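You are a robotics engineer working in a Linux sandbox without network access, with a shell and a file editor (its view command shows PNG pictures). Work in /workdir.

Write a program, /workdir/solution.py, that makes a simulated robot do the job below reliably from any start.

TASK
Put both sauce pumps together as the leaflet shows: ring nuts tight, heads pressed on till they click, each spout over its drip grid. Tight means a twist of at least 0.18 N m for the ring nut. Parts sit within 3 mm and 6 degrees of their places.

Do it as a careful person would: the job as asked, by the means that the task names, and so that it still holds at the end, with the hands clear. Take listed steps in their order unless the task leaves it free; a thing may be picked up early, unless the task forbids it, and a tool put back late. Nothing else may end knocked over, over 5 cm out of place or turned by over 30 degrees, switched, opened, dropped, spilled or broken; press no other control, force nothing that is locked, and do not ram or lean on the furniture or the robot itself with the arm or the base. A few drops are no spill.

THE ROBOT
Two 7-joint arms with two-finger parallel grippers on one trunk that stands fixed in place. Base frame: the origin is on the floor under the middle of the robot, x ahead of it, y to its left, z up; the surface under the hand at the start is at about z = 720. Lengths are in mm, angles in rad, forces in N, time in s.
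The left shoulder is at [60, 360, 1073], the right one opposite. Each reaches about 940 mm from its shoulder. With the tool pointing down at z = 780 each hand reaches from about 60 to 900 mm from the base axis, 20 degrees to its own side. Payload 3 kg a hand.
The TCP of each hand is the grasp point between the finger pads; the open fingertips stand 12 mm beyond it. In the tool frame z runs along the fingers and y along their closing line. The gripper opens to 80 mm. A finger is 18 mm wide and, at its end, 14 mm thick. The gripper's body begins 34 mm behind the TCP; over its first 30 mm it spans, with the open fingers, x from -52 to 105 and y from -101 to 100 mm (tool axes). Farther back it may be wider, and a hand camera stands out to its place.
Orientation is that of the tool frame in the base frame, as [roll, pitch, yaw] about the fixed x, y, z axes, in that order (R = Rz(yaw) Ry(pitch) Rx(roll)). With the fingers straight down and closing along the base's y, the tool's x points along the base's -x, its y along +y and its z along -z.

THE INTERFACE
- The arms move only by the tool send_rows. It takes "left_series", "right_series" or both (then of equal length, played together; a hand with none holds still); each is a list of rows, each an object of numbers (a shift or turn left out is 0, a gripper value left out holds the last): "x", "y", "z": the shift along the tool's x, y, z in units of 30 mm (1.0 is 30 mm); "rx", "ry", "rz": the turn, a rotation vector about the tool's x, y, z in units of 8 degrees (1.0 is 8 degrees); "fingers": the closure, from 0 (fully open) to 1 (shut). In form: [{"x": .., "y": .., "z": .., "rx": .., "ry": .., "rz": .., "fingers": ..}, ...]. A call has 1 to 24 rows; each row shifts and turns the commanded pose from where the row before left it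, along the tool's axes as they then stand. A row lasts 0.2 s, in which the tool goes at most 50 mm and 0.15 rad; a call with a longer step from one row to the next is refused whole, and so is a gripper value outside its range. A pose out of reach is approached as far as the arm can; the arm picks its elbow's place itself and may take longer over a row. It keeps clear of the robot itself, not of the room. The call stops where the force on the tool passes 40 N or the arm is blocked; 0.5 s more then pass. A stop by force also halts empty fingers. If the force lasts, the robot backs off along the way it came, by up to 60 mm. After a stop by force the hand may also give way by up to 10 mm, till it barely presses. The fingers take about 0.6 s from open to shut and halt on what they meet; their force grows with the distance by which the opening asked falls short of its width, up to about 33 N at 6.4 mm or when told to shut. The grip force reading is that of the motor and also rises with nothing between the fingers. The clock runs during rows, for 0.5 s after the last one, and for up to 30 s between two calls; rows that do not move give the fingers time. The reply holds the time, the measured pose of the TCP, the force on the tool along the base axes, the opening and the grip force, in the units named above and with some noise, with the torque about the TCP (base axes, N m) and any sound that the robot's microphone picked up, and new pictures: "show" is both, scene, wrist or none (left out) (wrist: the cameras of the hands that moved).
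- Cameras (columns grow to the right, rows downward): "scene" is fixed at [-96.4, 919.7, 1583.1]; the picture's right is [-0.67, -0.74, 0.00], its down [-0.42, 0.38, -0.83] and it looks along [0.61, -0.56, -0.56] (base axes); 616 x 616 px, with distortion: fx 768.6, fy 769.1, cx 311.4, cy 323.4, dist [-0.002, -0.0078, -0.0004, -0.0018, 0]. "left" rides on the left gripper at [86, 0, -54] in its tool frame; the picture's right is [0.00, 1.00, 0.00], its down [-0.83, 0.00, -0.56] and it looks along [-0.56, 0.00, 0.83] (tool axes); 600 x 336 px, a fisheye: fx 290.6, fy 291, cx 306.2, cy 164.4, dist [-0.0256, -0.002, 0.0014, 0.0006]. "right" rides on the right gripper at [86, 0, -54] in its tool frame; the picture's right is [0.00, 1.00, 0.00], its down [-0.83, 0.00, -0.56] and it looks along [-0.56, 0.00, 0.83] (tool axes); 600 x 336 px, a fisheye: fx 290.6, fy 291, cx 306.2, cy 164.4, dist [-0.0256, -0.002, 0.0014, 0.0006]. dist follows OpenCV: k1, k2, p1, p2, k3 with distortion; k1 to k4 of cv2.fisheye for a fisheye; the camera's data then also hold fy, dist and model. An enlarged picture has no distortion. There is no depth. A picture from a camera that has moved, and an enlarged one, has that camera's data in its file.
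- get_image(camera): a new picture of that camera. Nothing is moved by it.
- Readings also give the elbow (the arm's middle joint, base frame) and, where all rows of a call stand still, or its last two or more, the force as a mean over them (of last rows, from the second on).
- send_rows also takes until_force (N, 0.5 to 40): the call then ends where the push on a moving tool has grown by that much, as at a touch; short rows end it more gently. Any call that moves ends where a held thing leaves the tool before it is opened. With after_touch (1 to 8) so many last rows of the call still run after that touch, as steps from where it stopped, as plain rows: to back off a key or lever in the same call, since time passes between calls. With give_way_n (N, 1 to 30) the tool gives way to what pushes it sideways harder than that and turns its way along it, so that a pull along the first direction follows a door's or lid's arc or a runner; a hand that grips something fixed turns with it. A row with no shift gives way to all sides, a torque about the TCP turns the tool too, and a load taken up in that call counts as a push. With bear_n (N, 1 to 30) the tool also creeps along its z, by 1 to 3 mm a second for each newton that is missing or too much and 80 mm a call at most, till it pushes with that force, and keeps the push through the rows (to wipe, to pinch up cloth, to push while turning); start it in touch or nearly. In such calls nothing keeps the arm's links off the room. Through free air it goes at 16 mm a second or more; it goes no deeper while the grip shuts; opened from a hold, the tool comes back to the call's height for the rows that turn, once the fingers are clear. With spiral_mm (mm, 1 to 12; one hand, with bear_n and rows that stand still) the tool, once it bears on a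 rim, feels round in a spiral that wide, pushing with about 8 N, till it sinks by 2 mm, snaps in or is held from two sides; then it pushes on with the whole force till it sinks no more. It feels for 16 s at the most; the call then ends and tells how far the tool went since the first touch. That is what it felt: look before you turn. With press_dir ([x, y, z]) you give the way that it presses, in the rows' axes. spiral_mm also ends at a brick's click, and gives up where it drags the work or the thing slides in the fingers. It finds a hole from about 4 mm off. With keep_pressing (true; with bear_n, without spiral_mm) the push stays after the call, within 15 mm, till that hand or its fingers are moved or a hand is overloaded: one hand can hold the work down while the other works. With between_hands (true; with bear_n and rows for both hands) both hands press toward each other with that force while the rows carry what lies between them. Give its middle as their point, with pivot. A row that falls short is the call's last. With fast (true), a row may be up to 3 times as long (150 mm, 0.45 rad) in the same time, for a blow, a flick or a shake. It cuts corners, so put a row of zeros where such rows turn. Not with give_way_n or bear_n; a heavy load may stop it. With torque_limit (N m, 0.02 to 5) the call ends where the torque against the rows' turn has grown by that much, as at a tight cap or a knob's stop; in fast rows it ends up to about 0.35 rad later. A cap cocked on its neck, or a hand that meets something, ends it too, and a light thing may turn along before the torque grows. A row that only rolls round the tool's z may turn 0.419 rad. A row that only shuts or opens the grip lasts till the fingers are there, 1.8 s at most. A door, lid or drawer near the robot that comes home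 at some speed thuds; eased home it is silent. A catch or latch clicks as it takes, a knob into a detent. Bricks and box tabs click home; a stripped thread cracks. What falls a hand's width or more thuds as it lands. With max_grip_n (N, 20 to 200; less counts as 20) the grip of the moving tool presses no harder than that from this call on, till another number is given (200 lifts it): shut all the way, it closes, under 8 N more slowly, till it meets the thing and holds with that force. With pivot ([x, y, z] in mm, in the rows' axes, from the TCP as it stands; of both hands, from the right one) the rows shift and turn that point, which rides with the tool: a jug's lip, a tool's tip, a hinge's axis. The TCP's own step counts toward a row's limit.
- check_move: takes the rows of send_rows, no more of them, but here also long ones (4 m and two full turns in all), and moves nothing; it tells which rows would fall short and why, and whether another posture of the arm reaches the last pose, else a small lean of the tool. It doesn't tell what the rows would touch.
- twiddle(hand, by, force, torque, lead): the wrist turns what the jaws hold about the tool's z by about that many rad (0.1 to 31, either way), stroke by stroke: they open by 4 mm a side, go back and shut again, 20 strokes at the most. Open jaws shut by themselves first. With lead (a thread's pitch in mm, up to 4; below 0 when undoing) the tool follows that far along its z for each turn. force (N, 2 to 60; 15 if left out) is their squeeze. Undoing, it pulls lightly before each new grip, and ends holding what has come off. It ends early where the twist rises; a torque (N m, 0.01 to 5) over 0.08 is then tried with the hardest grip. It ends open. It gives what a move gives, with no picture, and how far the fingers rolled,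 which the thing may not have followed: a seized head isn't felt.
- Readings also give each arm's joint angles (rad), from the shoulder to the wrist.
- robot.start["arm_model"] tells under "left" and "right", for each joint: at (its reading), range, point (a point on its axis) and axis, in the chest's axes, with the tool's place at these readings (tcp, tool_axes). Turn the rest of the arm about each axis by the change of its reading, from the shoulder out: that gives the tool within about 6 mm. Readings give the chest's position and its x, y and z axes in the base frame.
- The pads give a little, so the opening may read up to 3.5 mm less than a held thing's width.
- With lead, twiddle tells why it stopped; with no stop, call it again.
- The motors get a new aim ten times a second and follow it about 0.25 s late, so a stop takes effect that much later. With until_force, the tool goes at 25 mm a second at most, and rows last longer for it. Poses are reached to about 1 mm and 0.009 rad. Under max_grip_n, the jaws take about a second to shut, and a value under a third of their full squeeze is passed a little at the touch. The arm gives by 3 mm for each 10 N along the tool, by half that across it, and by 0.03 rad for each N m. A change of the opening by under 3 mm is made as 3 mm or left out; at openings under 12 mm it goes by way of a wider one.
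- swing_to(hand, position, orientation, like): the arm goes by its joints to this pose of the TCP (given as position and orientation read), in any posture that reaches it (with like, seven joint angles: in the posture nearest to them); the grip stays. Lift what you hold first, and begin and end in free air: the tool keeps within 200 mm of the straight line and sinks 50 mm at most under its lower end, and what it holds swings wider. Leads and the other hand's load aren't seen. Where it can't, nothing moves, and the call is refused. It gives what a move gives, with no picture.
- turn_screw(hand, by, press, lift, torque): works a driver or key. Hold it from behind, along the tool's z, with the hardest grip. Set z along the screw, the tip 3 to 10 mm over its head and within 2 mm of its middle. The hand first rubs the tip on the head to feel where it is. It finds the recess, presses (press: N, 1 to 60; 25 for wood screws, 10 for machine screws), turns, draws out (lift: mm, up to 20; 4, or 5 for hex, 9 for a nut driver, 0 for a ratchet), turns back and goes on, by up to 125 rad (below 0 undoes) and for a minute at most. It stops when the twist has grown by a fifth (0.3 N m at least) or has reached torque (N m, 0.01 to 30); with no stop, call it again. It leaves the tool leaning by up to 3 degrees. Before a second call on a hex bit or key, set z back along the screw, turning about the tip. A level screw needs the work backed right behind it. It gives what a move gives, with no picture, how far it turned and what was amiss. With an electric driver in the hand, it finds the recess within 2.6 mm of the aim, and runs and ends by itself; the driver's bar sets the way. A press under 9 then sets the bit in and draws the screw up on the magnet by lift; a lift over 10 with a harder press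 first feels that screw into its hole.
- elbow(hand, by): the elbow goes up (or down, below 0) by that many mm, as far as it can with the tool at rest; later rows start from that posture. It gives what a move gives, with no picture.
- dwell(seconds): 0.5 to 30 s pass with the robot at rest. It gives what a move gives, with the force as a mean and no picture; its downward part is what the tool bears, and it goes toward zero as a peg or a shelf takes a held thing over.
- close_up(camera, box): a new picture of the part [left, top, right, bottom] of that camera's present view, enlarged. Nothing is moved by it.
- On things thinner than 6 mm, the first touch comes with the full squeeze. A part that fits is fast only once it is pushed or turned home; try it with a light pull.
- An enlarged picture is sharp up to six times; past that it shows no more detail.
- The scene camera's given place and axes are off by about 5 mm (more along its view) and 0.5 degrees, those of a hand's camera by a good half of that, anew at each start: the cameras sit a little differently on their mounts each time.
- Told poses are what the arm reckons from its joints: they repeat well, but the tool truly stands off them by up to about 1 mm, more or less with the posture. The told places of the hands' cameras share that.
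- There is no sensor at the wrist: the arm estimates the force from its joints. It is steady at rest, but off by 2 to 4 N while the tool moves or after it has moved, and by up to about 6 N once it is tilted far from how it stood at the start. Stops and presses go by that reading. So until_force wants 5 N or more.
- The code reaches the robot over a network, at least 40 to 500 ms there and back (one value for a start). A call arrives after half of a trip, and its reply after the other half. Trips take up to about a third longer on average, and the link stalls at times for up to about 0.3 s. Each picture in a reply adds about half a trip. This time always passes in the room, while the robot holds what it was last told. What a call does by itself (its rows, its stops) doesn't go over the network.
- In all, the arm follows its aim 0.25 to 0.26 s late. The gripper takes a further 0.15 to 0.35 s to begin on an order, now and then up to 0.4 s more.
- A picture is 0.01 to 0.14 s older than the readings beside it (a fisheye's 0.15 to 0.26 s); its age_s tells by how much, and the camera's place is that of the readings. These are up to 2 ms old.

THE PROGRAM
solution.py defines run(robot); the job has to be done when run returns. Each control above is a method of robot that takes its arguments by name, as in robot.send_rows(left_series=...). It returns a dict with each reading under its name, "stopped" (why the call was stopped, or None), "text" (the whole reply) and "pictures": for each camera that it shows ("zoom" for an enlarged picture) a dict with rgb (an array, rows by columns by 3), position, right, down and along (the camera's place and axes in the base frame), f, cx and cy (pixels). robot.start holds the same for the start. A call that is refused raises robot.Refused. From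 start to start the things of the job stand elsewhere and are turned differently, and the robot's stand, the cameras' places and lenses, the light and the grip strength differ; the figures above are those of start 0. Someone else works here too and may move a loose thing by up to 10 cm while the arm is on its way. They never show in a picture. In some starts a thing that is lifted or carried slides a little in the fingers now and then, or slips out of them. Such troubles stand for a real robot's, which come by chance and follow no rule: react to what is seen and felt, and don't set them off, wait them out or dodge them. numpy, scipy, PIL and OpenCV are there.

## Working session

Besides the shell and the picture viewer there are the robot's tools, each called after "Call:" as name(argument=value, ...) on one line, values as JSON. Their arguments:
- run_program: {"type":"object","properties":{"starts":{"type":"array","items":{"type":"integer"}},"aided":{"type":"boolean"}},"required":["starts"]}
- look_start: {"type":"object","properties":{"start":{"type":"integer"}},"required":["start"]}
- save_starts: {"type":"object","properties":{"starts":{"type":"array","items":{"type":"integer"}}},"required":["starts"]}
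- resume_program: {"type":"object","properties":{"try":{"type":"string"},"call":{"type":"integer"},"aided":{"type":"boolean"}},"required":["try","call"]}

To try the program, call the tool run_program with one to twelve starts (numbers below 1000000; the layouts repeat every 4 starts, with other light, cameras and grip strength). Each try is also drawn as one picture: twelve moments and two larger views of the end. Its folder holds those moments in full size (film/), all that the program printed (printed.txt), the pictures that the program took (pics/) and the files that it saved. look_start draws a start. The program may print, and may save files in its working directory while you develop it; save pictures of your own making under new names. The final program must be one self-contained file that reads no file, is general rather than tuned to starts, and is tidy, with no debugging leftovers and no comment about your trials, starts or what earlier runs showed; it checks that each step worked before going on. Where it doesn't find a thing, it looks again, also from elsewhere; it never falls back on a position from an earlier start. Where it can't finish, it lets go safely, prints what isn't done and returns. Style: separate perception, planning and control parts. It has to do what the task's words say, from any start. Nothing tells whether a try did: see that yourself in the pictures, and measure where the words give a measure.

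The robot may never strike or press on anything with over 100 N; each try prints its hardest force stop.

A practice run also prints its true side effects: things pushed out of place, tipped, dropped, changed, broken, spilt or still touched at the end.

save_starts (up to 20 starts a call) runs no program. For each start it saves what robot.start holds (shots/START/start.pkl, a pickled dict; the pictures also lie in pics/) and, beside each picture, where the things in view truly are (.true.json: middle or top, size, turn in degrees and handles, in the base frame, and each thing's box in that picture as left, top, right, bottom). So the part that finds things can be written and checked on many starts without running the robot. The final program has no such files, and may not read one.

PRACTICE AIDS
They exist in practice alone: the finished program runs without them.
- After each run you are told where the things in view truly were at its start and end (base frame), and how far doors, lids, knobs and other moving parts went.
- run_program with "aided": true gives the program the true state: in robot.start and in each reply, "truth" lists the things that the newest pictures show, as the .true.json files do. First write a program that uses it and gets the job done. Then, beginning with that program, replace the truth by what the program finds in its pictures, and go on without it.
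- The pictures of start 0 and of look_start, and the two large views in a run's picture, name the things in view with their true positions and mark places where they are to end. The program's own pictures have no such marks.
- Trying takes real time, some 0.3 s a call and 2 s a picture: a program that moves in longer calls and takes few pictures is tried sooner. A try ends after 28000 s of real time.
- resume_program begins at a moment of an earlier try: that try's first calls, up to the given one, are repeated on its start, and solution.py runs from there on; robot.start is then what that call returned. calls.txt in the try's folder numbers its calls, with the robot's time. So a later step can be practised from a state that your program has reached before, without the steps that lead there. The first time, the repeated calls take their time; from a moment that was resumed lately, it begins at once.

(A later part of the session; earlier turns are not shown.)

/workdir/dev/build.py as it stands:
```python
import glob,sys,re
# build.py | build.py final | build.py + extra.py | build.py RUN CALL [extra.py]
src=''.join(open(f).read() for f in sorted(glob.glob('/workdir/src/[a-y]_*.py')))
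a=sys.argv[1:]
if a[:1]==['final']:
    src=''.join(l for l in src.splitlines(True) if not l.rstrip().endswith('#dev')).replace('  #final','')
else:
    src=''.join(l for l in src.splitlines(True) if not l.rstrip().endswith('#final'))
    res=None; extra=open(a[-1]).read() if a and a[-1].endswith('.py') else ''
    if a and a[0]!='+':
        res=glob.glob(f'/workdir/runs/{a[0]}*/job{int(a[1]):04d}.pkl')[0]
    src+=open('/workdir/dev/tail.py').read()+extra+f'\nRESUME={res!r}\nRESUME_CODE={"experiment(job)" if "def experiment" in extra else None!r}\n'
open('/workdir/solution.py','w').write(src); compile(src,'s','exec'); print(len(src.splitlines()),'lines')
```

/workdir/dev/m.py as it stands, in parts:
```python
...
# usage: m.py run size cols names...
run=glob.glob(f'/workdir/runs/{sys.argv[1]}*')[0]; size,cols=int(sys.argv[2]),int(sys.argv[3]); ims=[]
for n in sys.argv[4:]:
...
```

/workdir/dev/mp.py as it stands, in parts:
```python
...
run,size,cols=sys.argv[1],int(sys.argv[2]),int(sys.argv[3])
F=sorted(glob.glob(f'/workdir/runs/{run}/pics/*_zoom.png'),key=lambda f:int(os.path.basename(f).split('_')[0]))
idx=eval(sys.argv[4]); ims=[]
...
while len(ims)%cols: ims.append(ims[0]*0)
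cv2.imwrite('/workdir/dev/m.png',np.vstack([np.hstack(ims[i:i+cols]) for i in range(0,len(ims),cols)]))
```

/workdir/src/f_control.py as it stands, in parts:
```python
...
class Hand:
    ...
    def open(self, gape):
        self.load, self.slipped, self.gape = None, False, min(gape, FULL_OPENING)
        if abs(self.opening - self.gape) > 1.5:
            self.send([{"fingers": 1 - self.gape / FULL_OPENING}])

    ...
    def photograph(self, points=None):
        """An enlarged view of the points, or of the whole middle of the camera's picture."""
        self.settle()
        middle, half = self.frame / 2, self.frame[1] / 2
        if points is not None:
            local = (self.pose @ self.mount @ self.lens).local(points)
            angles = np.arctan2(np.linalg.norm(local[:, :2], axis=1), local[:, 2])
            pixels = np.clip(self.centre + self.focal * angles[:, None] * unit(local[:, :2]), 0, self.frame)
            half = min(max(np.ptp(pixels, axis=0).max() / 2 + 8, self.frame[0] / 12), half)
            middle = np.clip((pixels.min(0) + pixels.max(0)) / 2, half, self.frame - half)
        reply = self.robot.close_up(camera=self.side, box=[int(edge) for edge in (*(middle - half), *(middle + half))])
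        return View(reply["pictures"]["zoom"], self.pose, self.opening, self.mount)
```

```bash
cd /workdir; sed -n 61,110p runs/042_start8/log.txt | cut -c1-200
```

```text
[226|471] send_ r 7 {'until_force': 7.0} [874.9 -65.4 754.6] F [-0.4  0.4  0.1] M [ 0.15 -0.07 -0.02] w 14.3   
[227|474] send_ r 16 {'until_force': 5} [874.7 -65.5 748.5] F [-1.1 -1.   0.7] M [ 0.1  -0.15  0.15] w 14.3 STOP:stopped in row 11 (right hand): the force on the tool changed by as much as was asked; 
[228|478] send_ r 18 {'bear_n': 6, 'press_dir': [-0.5736868215480126, 0.001304501774527858, 0.8190737018469456]} [812.2 -90.2 738.6] F [4.9 1.3 8.5] M [ 0.06 -0.43  0.06] w 14.3   
[229|479] send_ r 2  [809.7 -90.7 788.2] F [ 0.2 -0.9  0.4] M [ 0.21 -0.08  0.02] w 14.3   
[230|481] send_ r 4  [810.5 -90.9 919. ] F [ 0.2 -1.1  0.1] M [0.13 0.02 0.01] w 14.3   
[231|483] swing r 0  [768.1 -27.8 983.1] F [-1.7 -0.7 -0.1] M [ 0.21 -0.37  0.11] w 14.3   [ 0.8  0.6 -0.4  1.7 -0.4  0.3 -2.3]
[234|487] swing r 0  [ 833.1 -193.8  945.7] F [-1.1  0.6 -1.8] M [ 0.06 -0.21  0.02] w 14.3   [ 0.   0.8  0.2  1.3  0.2  0.9 -1. ]
[236|488] * sighting lid 0.89 at [932.9 -34.9 722.9] moved [0. 0. 0.] turned [0. 0. 0.] lean 0.0 o0236_3
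[236|488] * sighting lid 0.27 at [1053.3   86.4  722.9] moved [0. 0. 0.] turned [0. 0. 0.] lean 0.0 o0236_4
[236|488]   route lid rub right cost 46.7 tilt -35 yaw -170->-170 to [867. -59. 723.]
[237|496] swing r 0  [821.4 -54.4 924.6] F [-1.1 -0.1 -0.4] M [ 0.09 -0.3  -0.21] w 14.3   [ 0.5  0.8 -0.2  1.5 -0.2  0.1 -2.7]
[238|497] send_ r 2  [821.8 -54.5 867.8] F [-0.5 -0.8  0.9] M [ 0.23 -0.21  0.07] w 14.3   
[240|498] * confirm lid 0.90 at [931.9 -35.  722.9] moved [-1.  -0.1  0. ] turned [0.  0.  0.4] lean 0.0 o0240_5
[241|500] send_ r 3  [872.9 -66.4 788.5] F [-0.2  0.8 -0.1] M [ 0.03 -0.21 -0.07] w 14.3   
[244|502] * confirm lid 0.78 at [931.5 -35.  722.9] moved [-0.4  0.   0. ] turned [-0.   0.   0.1] lean 0.0 o0244_6
[245|503] send_ r 1  [873.4 -66.2 779. ] F [-0.1 -0.5 -1.5] M [ 0.05 -0.12  0.04] w 14.3   
[246|505] send_ r 7 {'until_force': 7.0} [873.3 -66.1 754.7] F [-0.8 -1.   0.9] M [ 0.09 -0.25  0.13] w 14.3   
[247|508] send_ r 16 {'until_force': 5} [873.9 -65.8 748.6] F [-0.6 -0.8  0.8] M [ 0.16 -0.24  0.09] w 14.3 STOP:stopped in row 13 (right hand): the force on the tool changed by as much as was asked; 
[248|513] send_ r 18 {'bear_n': 6, 'press_dir': [-0.5753238225639663, 0.0013026717987644765, 0.817924692277089]} [810.6 -90.2 738.7] F [ 3.8 -0.5  6.7] M [ 0.34 -0.19  0.15] w 14.3   
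[249|514] send_ r 2  [808.  -90.5 787.9] F [-0.7 -1.1 -0.6] M [ 0.21 -0.3  -0.08] w 14.3   
[250|516] send_ r 4  [808.9 -91.  919.3] F [-0.2 -0.9  0.4] M [ 0.07 -0.02 -0.03] w 14.3   
[251|517] swing r 0  [770.1 -34.9 983.4] F [-0.6 -1.6  0.6] M [ 0.22 -0.09 -0.01] w 14.3   [ 0.8  0.6 -0.4  1.7 -0.4  0.3 -2.3]
[255|522] swing r 0  [ 835.2 -201.1  946.4] F [-1.   1.2 -0.1] M [-0.17 -0.1  -0.05] w 14.3   [ 0.   0.8  0.2  1.3  0.2  0.9 -1. ]
[258|524] * sighting lid 0.90 at [932.4 -38.5 722.9] moved [0. 0. 0.] turned [0. 0. 0.] lean 0.0 o0258_7
[258|524] * sighting lid 0.31 at [1061.5   89.6  722.9] moved [0. 0. 0.] turned [0. 0. 0.] lean 0.0 o0258_8
[258|524]   route lid rub right cost 46.6 tilt -35 yaw -170->-170 to [867. -63. 723.]
[259|531] swing r 0  [819.5 -38.8 924.5] F [-1.  -0.7 -0.7] M [ 0.18 -0.33 -0.06] w 14.3   [ 0.7  0.9 -0.4  1.5 -0.3  0.2 -2.4]
[260|533] send_ r 2  [819.  -38.5 867.8] F [-1.2 -0.1 -0.6] M [ 0.04 -0.23 -0.01] w 14.3   
[263|534] * confirm lid 0.90 at [931.7 -38.5 722.9] moved [-0.7  0.   0. ] turned [0.  0.  0.4] lean 0.0 o0263_9
[264|537] send_ r 3  [871.6 -65.5 788.4] F [-0.3 -0.5 -0.6] M [ 0.19 -0.19  0.02] w 14.3   
[267|540] * confirm lid 0.79 at [930.4 -38.6 722.9] moved [-1.3 -0.1  0. ] turned [-0.   0.   0.1] lean 0.0 o0267_0
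[268|541] send_ r 1  [870.9 -67.7 779.2] F [-0.4 -0.4  0.6] M [0.03 0.13 0.26] w 14.3   
[269|543] send_ r 7 {'until_force': 7.0} [871.1 -67.9 755. ] F [-1.1  0.3 -0.3] M [ 0.05 -0.35  0.17] w 14.3   
[270|546] send_ r 16 {'until_force': 5} [870.8 -67.9 748.6] F [-0.4 -0.2  0.8] M [ 0.03 -0.23  0.  ] w 14.3 STOP:stopped in row 12 (right hand): the force on the tool changed by as much as was asked; 
[271|550] send_ r 18 {'bear_n': 6, 'press_dir': [-0.5720475257855375, 0.005407390290970468, 0.8202026507960613]} [807.6 -92.  738.7] F [4.6 0.4 4.9] M [ 0.06 -0.38  0.03] w 14.3   
[272|552] send_ r 2  [806.1 -93.2 788.3] F [-1.8 -1.1 -0.9] M [ 0.19 -0.24  0.04] w 14.3   
[273|554] send_ r 4  [806.  -93.5 918.8] F [-0.8 -0.1 -0.6] M [ 0.1  -0.01 -0.03] w 14.3   
[274|555] swing r 0  [769.3 -38.6 983.1] F [-0.7 -0.5  0. ] M [ 0.27 -0.16 -0.05] w 14.3   [ 0.8  0.6 -0.4  1.7 -0.4  0.3 -2.3]
[277|559] swing r 0  [ 834.5 -204.7  945.9] F [-2.   0.7 -1.2] M [ 0.12 -0.37 -0.06] w 14.3   [ 0.   0.8  0.2  1.3  0.2  0.9 -1. ]
[279|560] * sighting lid 0.90 at [932.4 -40.3 722.9] moved [0. 0. 0.] turned [0. 0. 0.] lean 0.0 o0279_1
[279|560] * sighting lid 0.28 at [1053.7   87.2  722.9] moved [0. 0. 0.] turned [0. 0. 0.] lean 0.0 o0279_2
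[280|565] swing r 0  [750.3  27.  945.7] F [-1.7  0.9 -0.6] M [-0.07 -0.34  0.11] w 14.3   [ 0.7  0.8 -0.2  1.3 -0.2  0.9  1. ]
[282|566] * sighting lid 0.90 at [932.4 -40.8 722.9] moved [0. 0. 0.] turned [0. 0. 0.] lean 0.0 o0282_3
[282|566] * sighting lid 0.21 at [1049.1   83.1  722.9] moved [0. 0. 0.] turned [0. 0. 0.] lean 0.0 o0282_4
[282|566] * sighting lid 0.02 at [806.2  88.3 815. ] moved [0. 0. 0.] turned [0. 0. 0.] lean 0.0 o0282_5
[283|569] send_ r 7  [ 715.  -117.2  892.5] F [ 0.1  0.9 -0.5] M [-0.04  0.04 -0.09] w 14.3   
[286|571] * sighting lid 0.89 at [932.3 -40.6 722.9] moved [0. 0. 0.] turned [0. 0. 0.] lean 0.0 o0286_6
[287|574] send_ r 6  [ 650.5 -100.5 1025.8] F [-2.3  1.6 -1. ] M [-0.12 -0.3   0.17] w 14.3   
[291|578] send_ r 6  [602.8  -6.5 992.9] F [-1.5 -0.6  0.6] M [ 0.13 -0.2   0.08] w 14.3   
[294|581] swing r 0  [592.8   8.6 993. ] F [-2.8  0.  -0.7] M [ 0.14 -0.47 -0.02] w 14.3   [ 0.7  0.3 -0.   1.8 -0.1  0.9  1.1]
```

```bash
cd /workdir; cp -r src src_rub; for f in b_models e_planning f_control g_bench; do cp src_v8/$f.py src/$f.py; done; diff -r src_v8 src; cp -r src src_v9; cd dev; timeout 560 python3 t7.py 0 1 2 3 2>&1 | tail -30 | cut -c1-200
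```

```text
diff -r src_v8/d_scene.py src/d_scene.py
283a284
>             low_places = (places + ledges[:, None] / 2 * UP)[ledges < 2 * APRON_TOP]
285c286
<                 for _, part in sightings(kind, stance, views, fixed + self.loose(kind), places[ledges == 0]):
---
>                 for _, part in sightings(kind, stance, views, fixed[1:] + self.loose(kind), low_places):
1 ng nut l c3.2/3.2 tilt 5 off 0 yaw -50 6 slack 39 39  0.5s
1 d head l c2.6/2.6 tilt -10 off 0 yaw -28 -144 slack 80 62  0.3s
2 p grid l c4.5/4.5 tilt 30 off 5 yaw 1 -14 slack 232 147  0.5s
2 p grid l c5.4/5.4 tilt 25 off 10 yaw -1 -14 slack 315 148  0.2s
2 lid l c4.3/4.3 tilt 20 off 0 yaw 26 16 slack 17 50  4.6s
2 barrel r c2.1/21.1 tilt 30 off 0 yaw 10 50 slack 31 64 SPOT [608. 256.] 4.5s
2 lid r c9.5/15.0 tilt -45 off 7 yaw -154 120 slack 14 59 SPOT [604.  64.] 1.1s
2 lid l c1.5/1.5 tilt 15 off 0 yaw -10 -24 slack 215 45  0.5s
2 barrel l c2.5/2.5 tilt 20 off 4 yaw 20 -4 slack 29 63  0.3s
2 spring r c0.8/6.1 tilt 5 off 0 yaw 60 30 slack 70 126 SPOT [624.  36.] 3.6s
2 spring l c1.3/1.3 tilt 15 off 0 yaw -30 -14 slack 192 44  1.0s
2 spring l c5.6/5.6 tilt 35 off 7 yaw -30 -14 slack 14 102  0.4s
2 ng nut l c4.3/4.3 tilt 10 off 0 yaw -10 26 slack 183 23  0.9s
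2 ng nut l c4.0/4.0 tilt 10 off 0 yaw -30 16 slack 53 27  0.5s
2 collar l c2.6/2.6 tilt 25 off 0 yaw 30 6 slack 29 69  0.4s
2 d head l c3.3/3.3 tilt -20 off 0 yaw -20 -154 slack 53 49  0.4s
3 p grid l c4.6/4.6 tilt 25 off 10 yaw 26 -6 slack 266 158  0.5s
3 p grid l c4.9/4.9 tilt 25 off 10 yaw -83 -6 slack 210 143  0.3s
3 lid l c5.7/5.7 tilt 20 off 0 yaw 41 -46 slack 17 56  4.9s
3 barrel r c1.4/22.6 tilt 20 off 0 yaw 20 50 slack 38 42 SPOT [600. 264.] 4.5s
3 lid r c11.7/17.1 tilt -40 off 7 yaw -162 135 slack 10 117 SPOT [600.  44.] 6.9s
3 lid l c1.5/1.5 tilt 15 off 0 yaw -15 -36 slack 209 41  0.5s
3 barrel l c2.6/2.6 tilt 20 off 4 yaw 20 -6 slack 23 62  0.3s
3 spring l c5.1/5.1 tilt 40 off 4 yaw -30 -6 slack 16 116  3.7s
3 spring r c0.7/5.9 tilt 5 off 0 yaw 20 30 slack 48 147 SPOT [612.  16.] 3.2s
3 spring l c1.2/1.2 tilt 15 off 0 yaw -30 -16 slack 192 46  0.5s
3 ng nut l c3.8/3.8 tilt 5 off 4 yaw -20 24 slack 82 26  0.9s
3 ng nut l c4.3/4.3 tilt 10 off 0 yaw -10 24 slack 116 22  0.4s
3 d head l c2.0/2.0 tilt 15 off 0 yaw 43 -46 slack 114 48  0.3s
3 w head l c2.1/2.1 tilt 20 off 0 yaw -79 14 slack 179 52  0.3s
```

```bash
cd /workdir; python3 dev/build.py final; awk 'length>120' solution.py | head; grep -n "note(\|checkpoint\|#dev\|#final" solution.py; python3 -m pyflakes solution.py 2>&1 | head; sed -n 1,40p solution.py
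```

```text
2421 lines
python3.13: No module named pyflakes
"""Puts the two sauce pumps together, step by step as the leaflet shows.

Perception fits models of the station and the parts to the edges in the hand cameras' pictures.
Planning picks the arm, the grasp and the way for each part, with a new grip on the mat where one is needed.
Control fetches the part, lines it up by sight, lowers it by touch, fastens it and checks its place;
after a setback it looks for what has gone astray and takes the step up anew.

Lengths are in millimetres, forces in newtons and torques in newton metres."""

import functools
import itertools
import math
from collections import namedtuple
from dataclasses import dataclass

import cv2
import numpy as np
from scipy import ndimage
from scipy.spatial.transform import Rotation

# ======================================================================================
# GEOMETRY
# ======================================================================================

UP = np.array([0.0, 0.0, 1.0])


def unit(vector):
    return vector / (np.sqrt(np.einsum("...i,...i", vector, vector))[..., None] + 1e-12)


def rotation(vector):
    """The matrix of a rotation vector (rad)."""
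    return Rotation.from_rotvec(vector).as_matrix()


def rotation_vector(matrix):
    return Rotation.from_matrix(matrix).as_rotvec()
```

Call:
run_program(starts=[65,67,68,69,70,71,72,74])

```text
start 65: the program ran to its end; ended at 1395 s after 919 calls; force stops 0; side effects: none; picture: runs/043_start65/film.png
truly, at the start (base frame, mm): sauce station middle [790.0, 208.0, 769.0], turned -94.0 degrees; drip grid middle [637.0, 274.0, 730.0], turned -101.0 degrees; pump lid middle [845.0, 405.0, 738.0], turned -87.0 degrees; pump barrel middle [945.0, 540.0, 766.0], turned -116.0 degrees; valve ball middle [586.0, 194.0, 738.0], turned -70.0 degrees; spring middle [789.0, -148.0, 748.0], turned -104.0 degrees; plunger middle [707.0, 564.0, 762.0], turned -64.0 degrees; portion collar middle [741.0, 28.0, 729.0], turned -104.0 degrees; drip grid middle [607.0, 67.0, 730.0], turned -87.0 degrees; pump lid middle [844.0, -31.0, 738.0], turned -72.0 degrees; pump barrel middle [868.0, -183.0, 769.0], turned -94.0 degrees; valve ball middle [602.0, 152.0, 738.0], turned -70.0 degrees; spring middle [703.0, -140.0, 748.0], turned -72.0 degrees; plunger middle [815.0, 535.0, 762.0], turned -101.0 degrees; portion collar middle [662.0, 57.0, 729.0], turned -104.0 degrees; ring nut middle [741.0, 411.0, 736.0], turned -81.0 degrees
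truly, at the end (base frame, mm): sauce station middle [790.0, 209.0, 769.0], turned -94.0 degrees; drip grid middle [728.0, 155.0, 738.0], turned -94.0 degrees; pump lid middle [822.0, 265.0, 823.0], turned -4.0 degrees; valve ball middle [815.0, 149.0, 769.0], turned -60.0 degrees; spring middle [816.0, 150.0, 791.0], turned -86.0 degrees; plunger middle [822.0, 265.0, 856.0], turned -43.0 degrees; portion collar middle [815.0, 149.0, 861.0], turned -170.0 degrees; drip grid middle [736.0, 271.0, 738.0], turned -94.0 degrees; pump lid middle [815.0, 149.0, 823.0], turned -94.0 degrees; pump barrel middle [822.0, 265.0, 805.0], turned -38.0 degrees; valve ball middle [822.0, 265.0, 769.0], turned -17.0 degrees; spring middle [822.0, 264.0, 791.0], turned -75.0 degrees; plunger middle [815.0, 149.0, 856.0], turned -28.0 degrees; portion collar middle [822.0, 265.0, 861.0], turned -138.0 degrees; ring nut middle [822.0, 265.0, 842.0], turned 109.0 degrees; pump head middle [785.0, 268.0, 894.0], turned -94.0 degrees
head of the red pump: the red head is not seen at its place
Both pumps are put together.

start 67: the program ran to its end; ended at 1245 s after 904 calls; force stops 0; side effects: none; picture: runs/043_start67/film.png
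truly, at the start (base frame, mm): sauce station middle [816.0, 198.0, 769.0], turned -96.0 degrees; drip grid middle [641.0, 326.0, 730.0], turned -64.0 degrees; pump lid middle [881.0, 426.0, 738.0], turned -99.0 degrees; pump barrel middle [886.0, 535.0, 769.0], turned -103.0 degrees; valve ball middle [632.0, 204.0, 738.0], turned -110.0 degrees; spring middle [796.0, -148.0, 748.0], turned -65.0 degrees; plunger middle [734.0, 559.0, 762.0], turned -104.0 degrees; portion collar middle [740.0, -3.0, 729.0], turned -105.0 degrees; drip grid middle [611.0, 75.0, 730.0], turned -83.0 degrees; pump lid middle [871.0, -20.0, 738.0], turned -102.0 degrees; pump barrel middle [858.0, -142.0, 769.0], turned -61.0 degrees; valve ball middle [617.0, 163.0, 738.0], turned -110.0 degrees; spring middle [751.0, -177.0, 748.0], turned -85.0 degrees; plunger middle [802.0, 573.0, 762.0], turned -89.0 degrees; portion collar middle [673.0, 108.0, 729.0], turned -89.0 degrees; ring nut middle [764.0, 422.0, 736.0], turned -58.0 degrees
truly, at the end (base frame, mm): sauce station middle [816.0, 198.0, 769.0], turned -96.0 degrees; drip grid middle [752.0, 147.0, 738.0], turned -96.0 degrees; pump lid middle [851.0, 254.0, 823.0], turned 174.0 degrees; pump barrel middle [840.0, 139.0, 805.0], turned -118.0 degrees; valve ball middle [851.0, 254.0, 769.0], turned 39.0 degrees; spring middle [840.0, 139.0, 791.0], turned -59.0 degrees; plunger middle [850.0, 254.0, 856.0], turned -141.0 degrees; portion collar middle [839.0, 138.0, 861.0], turned -150.0 degrees; drip grid middle [764.0, 262.0, 738.0], turned -96.0 degrees; pump lid middle [839.0, 138.0, 823.0], turned 174.0 degrees; pump barrel middle [851.0, 254.0, 805.0], turned -27.0 degrees; valve ball middle [840.0, 139.0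, 769.0], turned -158.0 degrees; spring middle [851.0, 254.0, 791.0], turned -63.0 degrees; plunger middle [839.0, 138.0, 856.0], turned -165.0 degrees; portion collar middle [850.0, 254.0, 861.0], turned -93.0 degrees; ring nut middle [839.0, 138.0, 842.0], turned 136.0 degrees
Both pumps are put together.

start 68: the program ran to its end; ended at 1332 s after 871 calls; force stops 0; side effects: none; picture: runs/043_start68/film.png
truly, at the start (base frame, mm): sauce station middle [767.0, 184.0, 769.0], turned -87.0 degrees; drip grid middle [618.0, 369.0, 730.0], turned -89.0 degrees; pump lid middle [864.0, 407.0, 738.0], turned -76.0 degrees; pump barrel middle [858.0, 547.0, 769.0], turned -106.0 degrees; valve ball middle [590.0, 227.0, 738.0], turned -100.0 degrees; spring middle [775.0, -67.0, 748.0], turned -104.0 degrees; plunger middle [733.0, 469.0, 762.0], turned -91.0 degrees; portion collar middle [755.0, 16.0, 729.0], turned -83.0 degrees; drip grid middle [617.0, 45.0, 730.0], turned -71.0 degrees; pump lid middle [866.0, -31.0, 738.0], turned -95.0 degrees; pump barrel middle [853.0, -172.0, 769.0], turned -101.0 degrees; valve ball middle [582.0, 184.0, 738.0], turned -100.0 degrees; spring middle [711.0, -128.0, 748.0], turned -108.0 degrees; plunger middle [796.0, 568.0, 762.0], turned -99.0 degrees; portion collar middle [715.0, 33.0, 729.0], turned -85.0 degrees; ring nut middle [714.0, 388.0, 736.0], turned -116.0 degrees
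truly, at the end (base frame, mm): sauce station middle [767.0, 184.0, 769.0], turned -87.0 degrees; drip grid middle [711.0, 123.0, 738.0], turned -87.0 degrees; pump lid middle [793.0, 244.0, 823.0], turned -88.0 degrees; pump barrel middle [799.0, 127.0, 805.0], turned -145.0 degrees; valve ball middle [799.0, 127.0, 769.0], turned -110.0 degrees; spring middle [798.0, 127.0, 791.0], turned 165.0 degrees; plunger middle [793.0, 243.0, 856.0], turned 22.0 degrees; portion collar middle [793.0, 243.0, 861.0], turned -128.0 degrees; drip grid middle [706.0, 239.0, 738.0], turned -87.0 degrees; pump lid middle [799.0, 127.0, 823.0], turned -88.0 degrees; pump barrel middle [793.0, 243.0, 805.0], turned -58.0 degrees; valve ball middle [793.0, 243.0, 769.0], turned -49.0 degrees; spring middle [794.0, 242.0, 791.0], turned -128.0 degrees; plunger middle [799.0, 127.0, 856.0], turned 39.0 degrees; portion collar middle [799.0, 127.0, 861.0], turned -179.0 degrees; ring nut middle [793.0, 244.0, 842.0], turned 63.0 degrees
drip grid of the yellow pump: the drip grid is not where it was
Both pumps are put together.

start 69: the program ran to its end; ended at 1294 s after 947 calls; force stops 0; side effects: none; picture: runs/043_start69/film.png
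truly, at the start (base frame, mm): sauce station middle [790.0, 208.0, 769.0], turned -94.0 degrees; drip grid middle [637.0, 274.0, 730.0], turned -101.0 degrees; pump lid middle [845.0, 405.0, 738.0], turned -87.0 degrees; pump barrel middle [945.0, 540.0, 766.0], turned -116.0 degrees; valve ball middle [586.0, 194.0, 738.0], turned -70.0 degrees; spring middle [789.0, -148.0, 748.0], turned -104.0 degrees; plunger middle [707.0, 564.0, 762.0], turned -64.0 degrees; portion collar middle [741.0, 28.0, 729.0], turned -104.0 degrees; drip grid middle [607.0, 67.0, 730.0], turned -87.0 degrees; pump lid middle [844.0, -31.0, 738.0], turned -72.0 degrees; pump barrel middle [868.0, -183.0, 769.0], turned -94.0 degrees; valve ball middle [602.0, 152.0, 738.0], turned -70.0 degrees; spring middle [703.0, -140.0, 748.0], turned -72.0 degrees; plunger middle [815.0, 535.0, 762.0], turned -101.0 degrees; portion collar middle [662.0, 57.0, 729.0], turned -104.0 degrees; ring nut middle [741.0, 411.0, 736.0], turned -81.0 degrees
truly, at the end (base frame, mm): sauce station middle [790.0, 208.0, 769.0], turned -94.0 degrees; drip grid middle [728.0, 154.0, 738.0], turned -94.0 degrees; pump lid middle [822.0, 265.0, 823.0], turned -4.0 degrees; valve ball middle [815.0, 148.0, 769.0], turned 42.0 degrees; spring middle [816.0, 148.0, 791.0], turned -32.0 degrees; plunger middle [822.0, 265.0, 856.0], turned 119.0 degrees; portion collar middle [815.0, 149.0, 861.0], turned -167.0 degrees; drip grid middle [735.0, 269.0, 738.0], turned -94.0 degrees; pump lid middle [815.0, 149.0, 823.0], turned -94.0 degrees; pump barrel middle [822.0, 265.0, 805.0], turned -39.0 degrees; valve ball middle [822.0, 265.0, 769.0], turned -28.0 degrees; spring middle [823.0, 265.0, 791.0],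 turned -41.0 degrees; plunger middle [815.0, 149.0, 856.0], turned 76.0 degrees; portion collar middle [822.0, 264.0, 861.0], turned -140.0 degrees; ring nut middle [815.0, 149.0, 842.0], turned 158.0 degrees; pump head middle [784.0, 265.0, 896.0], turned -91.0 degrees
ring nut of the red pump: the ring nut is not where it was
Both pumps are put together.

start 70: the program ran to its end; ended at 1503 s after 967 calls; force stops 1, the hardest at 40 N; side effects: none; picture: runs/043_start70/film.png
truly, at the start (base frame, mm): sauce station middle [820.0, 188.0, 769.0], turned -104.0 degrees; drip grid middle [598.0, 346.0, 730.0], turned -91.0 degrees; pump lid middle [890.0, 416.0, 738.0], turned -94.0 degrees; pump barrel middle [875.0, 562.0, 769.0], turned -89.0 degrees; valve ball middle [588.0, 192.0, 738.0], turned -56.0 degrees; spring middle [779.0, -140.0, 748.0], turned -113.0 degrees; plunger middle [785.0, 425.0, 762.0], turned -121.0 degrees; portion collar middle [779.0, 5.0, 729.0], turned -111.0 degrees; drip grid middle [620.0, 86.0, 730.0], turned -89.0 degrees; pump lid middle [879.0, -42.0, 738.0], turned -94.0 degrees; pump barrel middle [888.0, -143.0, 769.0], turned -125.0 degrees; valve ball middle [613.0, 155.0, 738.0], turned -56.0 degrees; spring middle [779.0, -188.0, 748.0], turned -98.0 degrees; plunger middle [746.0, 534.0, 762.0], turned -57.0 degrees; portion collar middle [731.0, 16.0, 729.0], turned -74.0 degrees; ring nut middle [700.0, 368.0, 736.0], turned -88.0 degrees
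truly, at the end (base frame, mm): sauce station middle [820.0, 188.0, 769.0], turned -104.0 degrees; drip grid middle [748.0, 145.0, 738.0], turned -104.0 degrees; pump lid middle [862.0, 237.0, 823.0], turned -105.0 degrees; pump barrel middle [833.0, 125.0, 805.0], turned -94.0 degrees; valve ball middle [833.0, 125.0, 769.0], turned 1.0 degrees; spring middle [863.0, 237.0, 791.0], turned -102.0 degrees; plunger middle [861.0, 237.0, 856.0], turned -11.0 degrees; portion collar middle [832.0, 125.0, 861.0], turned -134.0 degrees; drip grid middle [779.0, 258.0, 738.0], turned -104.0 degrees; pump lid middle [834.0, 125.0, 823.0], turned 165.0 degrees; pump barrel middle [862.0, 237.0, 805.0], turned -92.0 degrees; valve ball middle [862.0, 237.0, 769.0], turned -130.0 degrees; spring middle [834.0, 125.0, 791.0], turned 24.0 degrees; plunger middle [833.0, 125.0, 856.0], turned 75.0 degrees; portion collar middle [861.0, 238.0, 861.0], turned -104.0 degrees; ring nut middle [862.0, 237.0, 842.0], turned 37.0 degrees
spring of the yellow pump: the spring slipped out of the fingers
spring of the yellow pump: the spring does not go to its place
Both pumps are put together.

start 71: the program ran to its end; ended at 1252 s after 757 calls; force stops 1, the hardest at 72 N; side effects: none; picture: runs/043_start71/film.png
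truly, at the start (base frame, mm): sauce station middle [816.0, 198.0, 769.0], turned -96.0 degrees; drip grid middle [641.0, 326.0, 730.0], turned -64.0 degrees; pump lid middle [881.0, 426.0, 738.0], turned -99.0 degrees; pump barrel middle [886.0, 535.0, 769.0], turned -103.0 degrees; valve ball middle [632.0, 204.0, 738.0], turned -110.0 degrees; spring middle [796.0, -148.0, 748.0], turned -65.0 degrees; plunger middle [734.0, 559.0, 762.0], turned -104.0 degrees; portion collar middle [740.0, -3.0, 729.0], turned -105.0 degrees; drip grid middle [611.0, 75.0, 730.0], turned -83.0 degrees; pump lid middle [871.0, -20.0, 738.0], turned -102.0 degrees; pump barrel middle [858.0, -142.0, 769.0], turned -61.0 degrees; valve ball middle [617.0, 163.0, 738.0], turned -110.0 degrees; spring middle [751.0, -177.0, 748.0], turned -85.0 degrees; plunger middle [802.0, 573.0, 762.0], turned -89.0 degrees; portion collar middle [673.0, 108.0, 729.0], turned -89.0 degrees; ring nut middle [764.0, 422.0, 736.0], turned -58.0 degrees
truly, at the end (base frame, mm): sauce station middle [816.0, 198.0, 769.0], turned -96.0 degrees; drip grid middle [752.0, 146.0, 738.0], turned -96.0 degrees; pump lid middle [926.0, -257.0, 737.0], turned 69.0 degrees; pump barrel middle [840.0, 137.0, 805.0], turned -114.0 degrees; valve ball middle [845.0, -262.0, 731.0], turned 88.0 degrees; spring middle [829.0, -172.0, 735.0], turned -118.0 degrees; plunger middle [734.0, 559.0, 762.0], turned -104.0 degrees; portion collar middle [741.0, -4.0, 729.0], turned -102.0 degrees; drip grid middle [764.0, 261.0, 738.0], turned -96.0 degrees; pump lid middle [840.0, 138.0, 823.0], turned -96.0 degrees; pump barrel middle [817.0, -247.0, 737.0], turned -118.0 degrees; valve ball middle [840.0, 137.0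, 769.0], turned -91.0 degrees; spring middle [625.0, 11.0, 748.0], turned -118.0 degrees; plunger middle [802.0, 573.0, 762.0], turned -89.0 degrees; portion collar middle [673.0, 108.0, 729.0], turned -89.0 degrees; ring nut middle [764.0, 422.0, 736.0], turned -58.0 degrees
spring of the red pump: the spring does not go to its place
spring of the red pump: the left hand met something on its way
spring of the red pump: the spring is not where it was
spring of the red pump: the spring is not where it was
spring of the red pump: the spring is not where it was
spring of the red pump: the fingers met something beside the spring
spring of the red pump: the spring has slid too far in the fingers
spring of the red pump: the spring is not where it was
spring of the red pump: the barrel does not show where it should
spring of the red pump: the barrel does not show where it should
Stopped: the spring slipped out of the fingers.
Not done: spring of the red pump, plunger of the red pump, ring nut of the red pump, collar of the red pump, head of the red pump, spring of the yellow pump, plunger of the yellow pump, ring nut of the yellow pump, collar of the yellow pump, head of the yellow pump.

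start 72: the program ran to its end; ended at 1120 s after 860 calls; force stops 0; side effects: none; picture: runs/043_start72/film.png
truly, at the start (base frame, mm): sauce station middle [767.0, 184.0, 769.0], turned -87.0 degrees; drip grid middle [618.0, 369.0, 730.0], turned -89.0 degrees; pump lid middle [864.0, 407.0, 738.0], turned -76.0 degrees; pump barrel middle [858.0, 547.0, 769.0], turned -106.0 degrees; valve ball middle [590.0, 227.0, 738.0], turned -100.0 degrees; spring middle [775.0, -67.0, 748.0], turned -104.0 degrees; plunger middle [733.0, 469.0, 762.0], turned -91.0 degrees; portion collar middle [755.0, 16.0, 729.0], turned -83.0 degrees; drip grid middle [617.0, 45.0, 730.0], turned -71.0 degrees; pump lid middle [866.0, -31.0, 738.0], turned -95.0 degrees; pump barrel middle [853.0, -172.0, 769.0], turned -101.0 degrees; valve ball middle [582.0, 184.0, 738.0], turned -100.0 degrees; spring middle [711.0, -128.0, 748.0], turned -108.0 degrees; plunger middle [796.0, 568.0, 762.0], turned -99.0 degrees; portion collar middle [715.0, 33.0, 729.0], turned -85.0 degrees; ring nut middle [714.0, 388.0, 736.0], turned -116.0 degrees
truly, at the end (base frame, mm): sauce station middle [767.0, 184.0, 769.0], turned -87.0 degrees; drip grid middle [712.0, 124.0, 738.0], turned -87.0 degrees; pump lid middle [794.0, 243.0, 823.0], turned -87.0 degrees; pump barrel middle [799.0, 128.0, 805.0], turned -151.0 degrees; valve ball middle [799.0, 128.0, 769.0], turned 108.0 degrees; spring middle [799.0, 128.0, 791.0], turned -145.0 degrees; plunger middle [794.0, 243.0, 856.0], turned -107.0 degrees; portion collar middle [794.0, 243.0, 861.0], turned -130.0 degrees; drip grid middle [706.0, 239.0, 738.0], turned -87.0 degrees; pump lid middle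 [799.0, 128.0, 823.0], turned -88.0 degrees; pump barrel middle [794.0, 243.0, 805.0], turned -49.0 degrees; valve ball middle [794.0, 243.0, 769.0], turned 101.0 degrees; spring middle [794.0, 242.0, 791.0], turned -68.0 degrees; plunger middle [799.0, 128.0, 856.0], turned -136.0 degrees; portion collar middle [799.0, 128.0, 861.0], turned -123.0 degrees; ring nut middle [794.0, 243.0, 842.0], turned 67.0 degrees
drip grid of the red pump: the drip grid is not where it was
Both pumps are put together.

start 74: the program ran to its end; ended at 1329 s after 911 calls; force stops 0; side effects: none; picture: runs/043_start74/film.png
truly, at the start (base frame, mm): sauce station middle [820.0, 188.0, 769.0], turned -104.0 degrees; drip grid middle [598.0, 346.0, 730.0], turned -91.0 degrees; pump lid middle [890.0, 416.0, 738.0], turned -94.0 degrees; pump barrel middle [875.0, 562.0, 769.0], turned -89.0 degrees; valve ball middle [588.0, 192.0, 738.0], turned -56.0 degrees; spring middle [779.0, -140.0, 748.0], turned -113.0 degrees; plunger middle [785.0, 425.0, 762.0], turned -121.0 degrees; portion collar middle [779.0, 5.0, 729.0], turned -111.0 degrees; drip grid middle [620.0, 86.0, 730.0], turned -89.0 degrees; pump lid middle [879.0, -42.0, 738.0], turned -94.0 degrees; pump barrel middle [888.0, -143.0, 769.0], turned -125.0 degrees; valve ball middle [613.0, 155.0, 738.0], turned -56.0 degrees; spring middle [779.0, -188.0, 748.0], turned -98.0 degrees; plunger middle [746.0, 534.0, 762.0], turned -57.0 degrees; portion collar middle [731.0, 16.0, 729.0], turned -74.0 degrees; ring nut middle [700.0, 368.0, 736.0], turned -88.0 degrees
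truly, at the end (base frame, mm): sauce station middle [820.0, 188.0, 769.0], turned -104.0 degrees; drip grid middle [749.0, 147.0, 738.0], turned -104.0 degrees; pump lid middle [862.0, 237.0, 823.0], turned -105.0 degrees; valve ball middle [833.0, 124.0, 769.0], turned -40.0 degrees; spring middle [863.0, 237.0, 791.0], turned -102.0 degrees; plunger middle [862.0, 237.0, 856.0], turned 9.0 degrees; portion collar middle [833.0, 125.0, 861.0], turned -134.0 degrees; drip grid middle [778.0, 259.0, 738.0], turned -104.0 degrees; pump lid middle [833.0, 125.0, 823.0], turned -105.0 degrees; pump barrel middle [862.0, 237.0, 805.0], turned -90.0 degrees; valve ball middle [862.0, 237.0, 769.0], turned 35.0 degrees; spring middle [834.0, 124.0, 791.0], turned -103.0 degrees; plunger middle [833.0, 125.0, 856.0], turned -76.0 degrees; portion collar middle [861.0, 237.0, 861.0], turned -111.0 degrees; ring nut middle [862.0, 237.0, 842.0], turned 35.0 degrees; pump head middle [826.0, 245.0, 895.0], turned -103.0 degrees
drip grid of the red pump: the drip grid is not where it was
Both pumps are put together.
```

View /workdir/runs/043_start71/film.png

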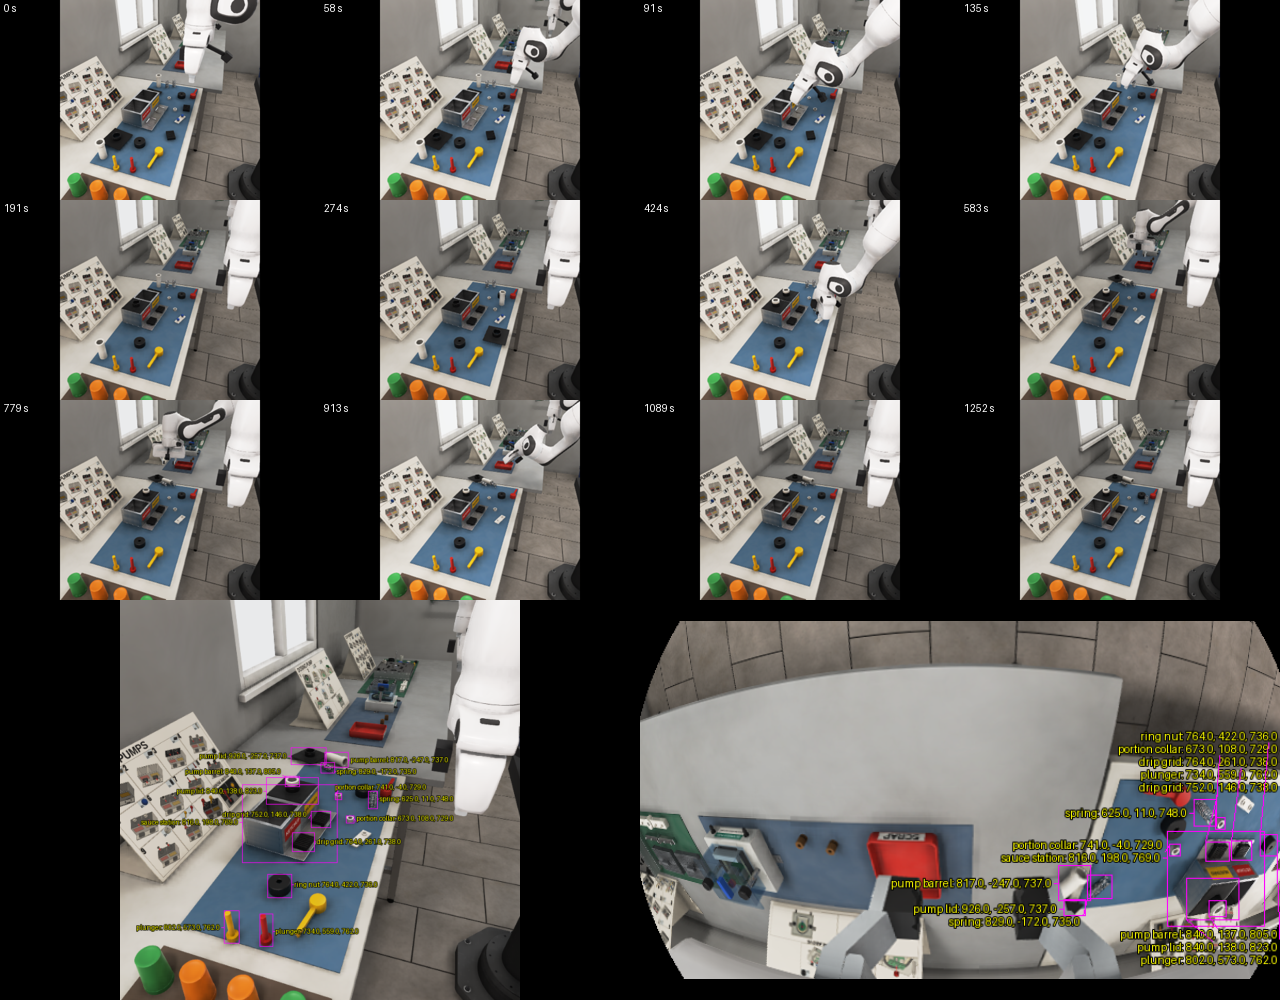

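```bash
cd /workdir; cp solution.py final_v2.py; ls runs/043_start71; ls runs/043_start71/pics | wc -l; ls runs/043_start71/pics | tail -5; sed -n 1,3p runs/043_start71/calls.txt; grep -n -i "stop\|slip" runs/043_start71/calls.txt | head; cat runs/043_start71/printed.txt | head -20; ls runs/043_start71/film
```

```text
calls.txt
film
film.png
pics
printed.txt
solution.py
288
795_zoom.png
804_zoom.json
804_zoom.png
808_zoom.json
808_zoom.png
1 1.6 s swing_to
2 3.4 s swing_to
3 4.3 s send_rows
spring of the red pump: the spring does not go to its place
spring of the red pump: the left hand met something on its way
spring of the red pump: the spring is not where it was
spring of the red pump: the spring is not where it was
spring of the red pump: the spring is not where it was
spring of the red pump: the fingers met something beside the spring
spring of the red pump: the spring has slid too far in the fingers
spring of the red pump: the spring is not where it was
spring of the red pump: the barrel does not show where it should
spring of the red pump: the barrel does not show where it should
Stopped: the spring slipped out of the fingers.
Not done: spring of the red pump, plunger of the red pump, ring nut of the red pump, collar of the red pump, head of the red pump, spring of the yellow pump, plunger of the yellow pump, ring nut of the yellow pump, collar of the yellow pump, head of the yellow pump.
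00_0s.png
01_58s.png
02_91s.png
03_135s.png
04_191s.png
05_274s.png
06_424s.png
07_583s.png
08_779s.png
09_913s.png
10_1089s.png
11_1252s.png
```

```bash
cd /workdir/runs/043_start71; awk '$2>440 && $2<600' calls.txt | tr '\n' ';' | sed 's/ s / /g; s/send_rows/r/g; s/close_up/ZOOM/g; s/swing_to/SW/g'; echo; ls pics/*.png | sed 's/pics.//; s/_zoom.png//' | tr '\n' ' '; cat pics/795_zoom.json | head -c 600
```

```text
324 440.6 r;325 441.7 r;326 444.8 SW;327 445.8 r;328 446.7 r;329 447.6 r;330 447.8 ZOOM;331 449.5 r;332 452.5 SW;333 453.5 r;334 454.4 r;335 454.5 ZOOM;336 456.6 r;337 457.4 r;338 458.4 r;339 458.6 ZOOM;340 459.7 r;341 461.6 r;342 462.5 r;343 464.0 r;344 464.9 r;345 468.4 r;346 469.3 r;347 469.5 ZOOM;348 470.7 r;349 471.6 r;350 472.4 r;351 472.6 ZOOM;352 473.9 r;353 474.7 r;354 475.6 r;355 475.8 ZOOM;356 476.9 r;357 478.4 r;358 479.6 r;359 480.5 r;360 481.6 r;361 484.7 SW;362 485.7 r;363 486.6 r;364 487.5 r;365 487.6 ZOOM;366 493.1 r;367 497.2 SW;368 498.6 r;369 499.5 r;370 500.4 r;371 500.5 ZOOM;372 502.1 r;373 504.8 r;374 505.6 r;375 506.5 r;376 506.7 ZOOM;377 507.9 r;378 510.2 r;379 512.0 r;380 513.0 r;381 519.3 r;382 520.6 r;383 521.5 r;384 521.6 ZOOM;385 523.5 r;386 524.4 r;387 525.3 r;388 525.4 ZOOM;389 527.5 r;390 528.4 r;391 529.3 r;392 529.5 ZOOM;393 531.6 r;394 534.0 r;395 543.5 r;396 544.8 r;397 545.8 r;398 547.2 r;399 550.1 r;400 552.0 r;401 552.9 r;402 558.5 r;403 559.4 r;404 560.2 r;405 560.4 ZOOM;406 562.7 r;407 563.6 r;408 566.5 r;409 567.7 r;410 569.0 r;411 569.9 r;412 570.0 ZOOM;413 571.8 r;414 573.2 r;415 576.5 SW;416 578.7 SW;417 579.6 r;418 579.8 ZOOM;419 583.0 SW;420 584.1 r;421 585.0 r;422 585.2 ZOOM;423 591.4 r;424 594.0 SW;425 594.8 r;426 595.7 r;427 595.9 ZOOM;
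000_left.png 000_right.png 000_scene.png 004 008 011 017 021 026 030 034 038 043 049 059 063 068 078 082 087 097 101 106 117 123 131 140 144 147 159 165 170 182 189 196 202 211 219 226 230 238 242 245 255 259 264 273 277 281 293 299 302 312 316 320 333 337 342 351 355 358 369 374 378 386 391 395 405 412 417 425 430 434 448 455 461 466 471 478 482 485 489 494 498 502 506 510 513 520 524 528 535 540 546 550 555 561 566 570 573 578 582 587 591 595 599 606 611 618 621 628 632 640 646 654 660 665 670 676 682 686 689 693 696 700 704 708 711 718 722 729 737 744 748 759 763 769 777 782 786 792 795 804 808 {"position": [587.7, -81.5, 843.0], "right": [0.6419, 0.7668, 0.0039], "down": [0.547, -0.4614, 0.6985], "along": [0.5374, -0.4463, -0.7156], "f": 1370.9, "cx": 280.8, "cy": 309.7, "age_s": 0.167}
```

```bash
cd /workdir/dev; cat > mz.py <<'E'
# mz.py RUN size cols first_call last_call : montage of a final build's zoom pictures
import sys,glob,os,cv2,numpy as np
d=glob.glob(f'/workdir/runs/{sys.argv[1]}*')[0]; size,cols,a,b=map(int,sys.argv[2:6])
calls=[l.split() for l in open(d+'/calls.txt') if 'close_up' in l]
pics=sorted(glob.glob(d+'/pics/*_zoom.png'),key=lambda f:int(os.path.basename(f).split('_')[0]))
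ims=[]
for c,f in zip(calls,pics):
    if a<=int(c[0])<=b:
        im=cv2.resize(cv2.imread(f),(size,size),interpolation=cv2.INTER_AREA); cv2.putText(im,f'{c[0]} {c[1]}s',(4,16),0,.55,(0,255,255),2); ims.append(im)
ims+=[ims[0]*0]*(-len(ims)%cols)
cv2.imwrite('/workdir/dev/m.png',np.vstack([np.hstack(ims[i:i+cols]) for i in range(0,len(ims),cols)])); print(len(calls),len(pics))
E
python3 mz.py 043_start71 400 3 370 425
```

```text
141 141
```

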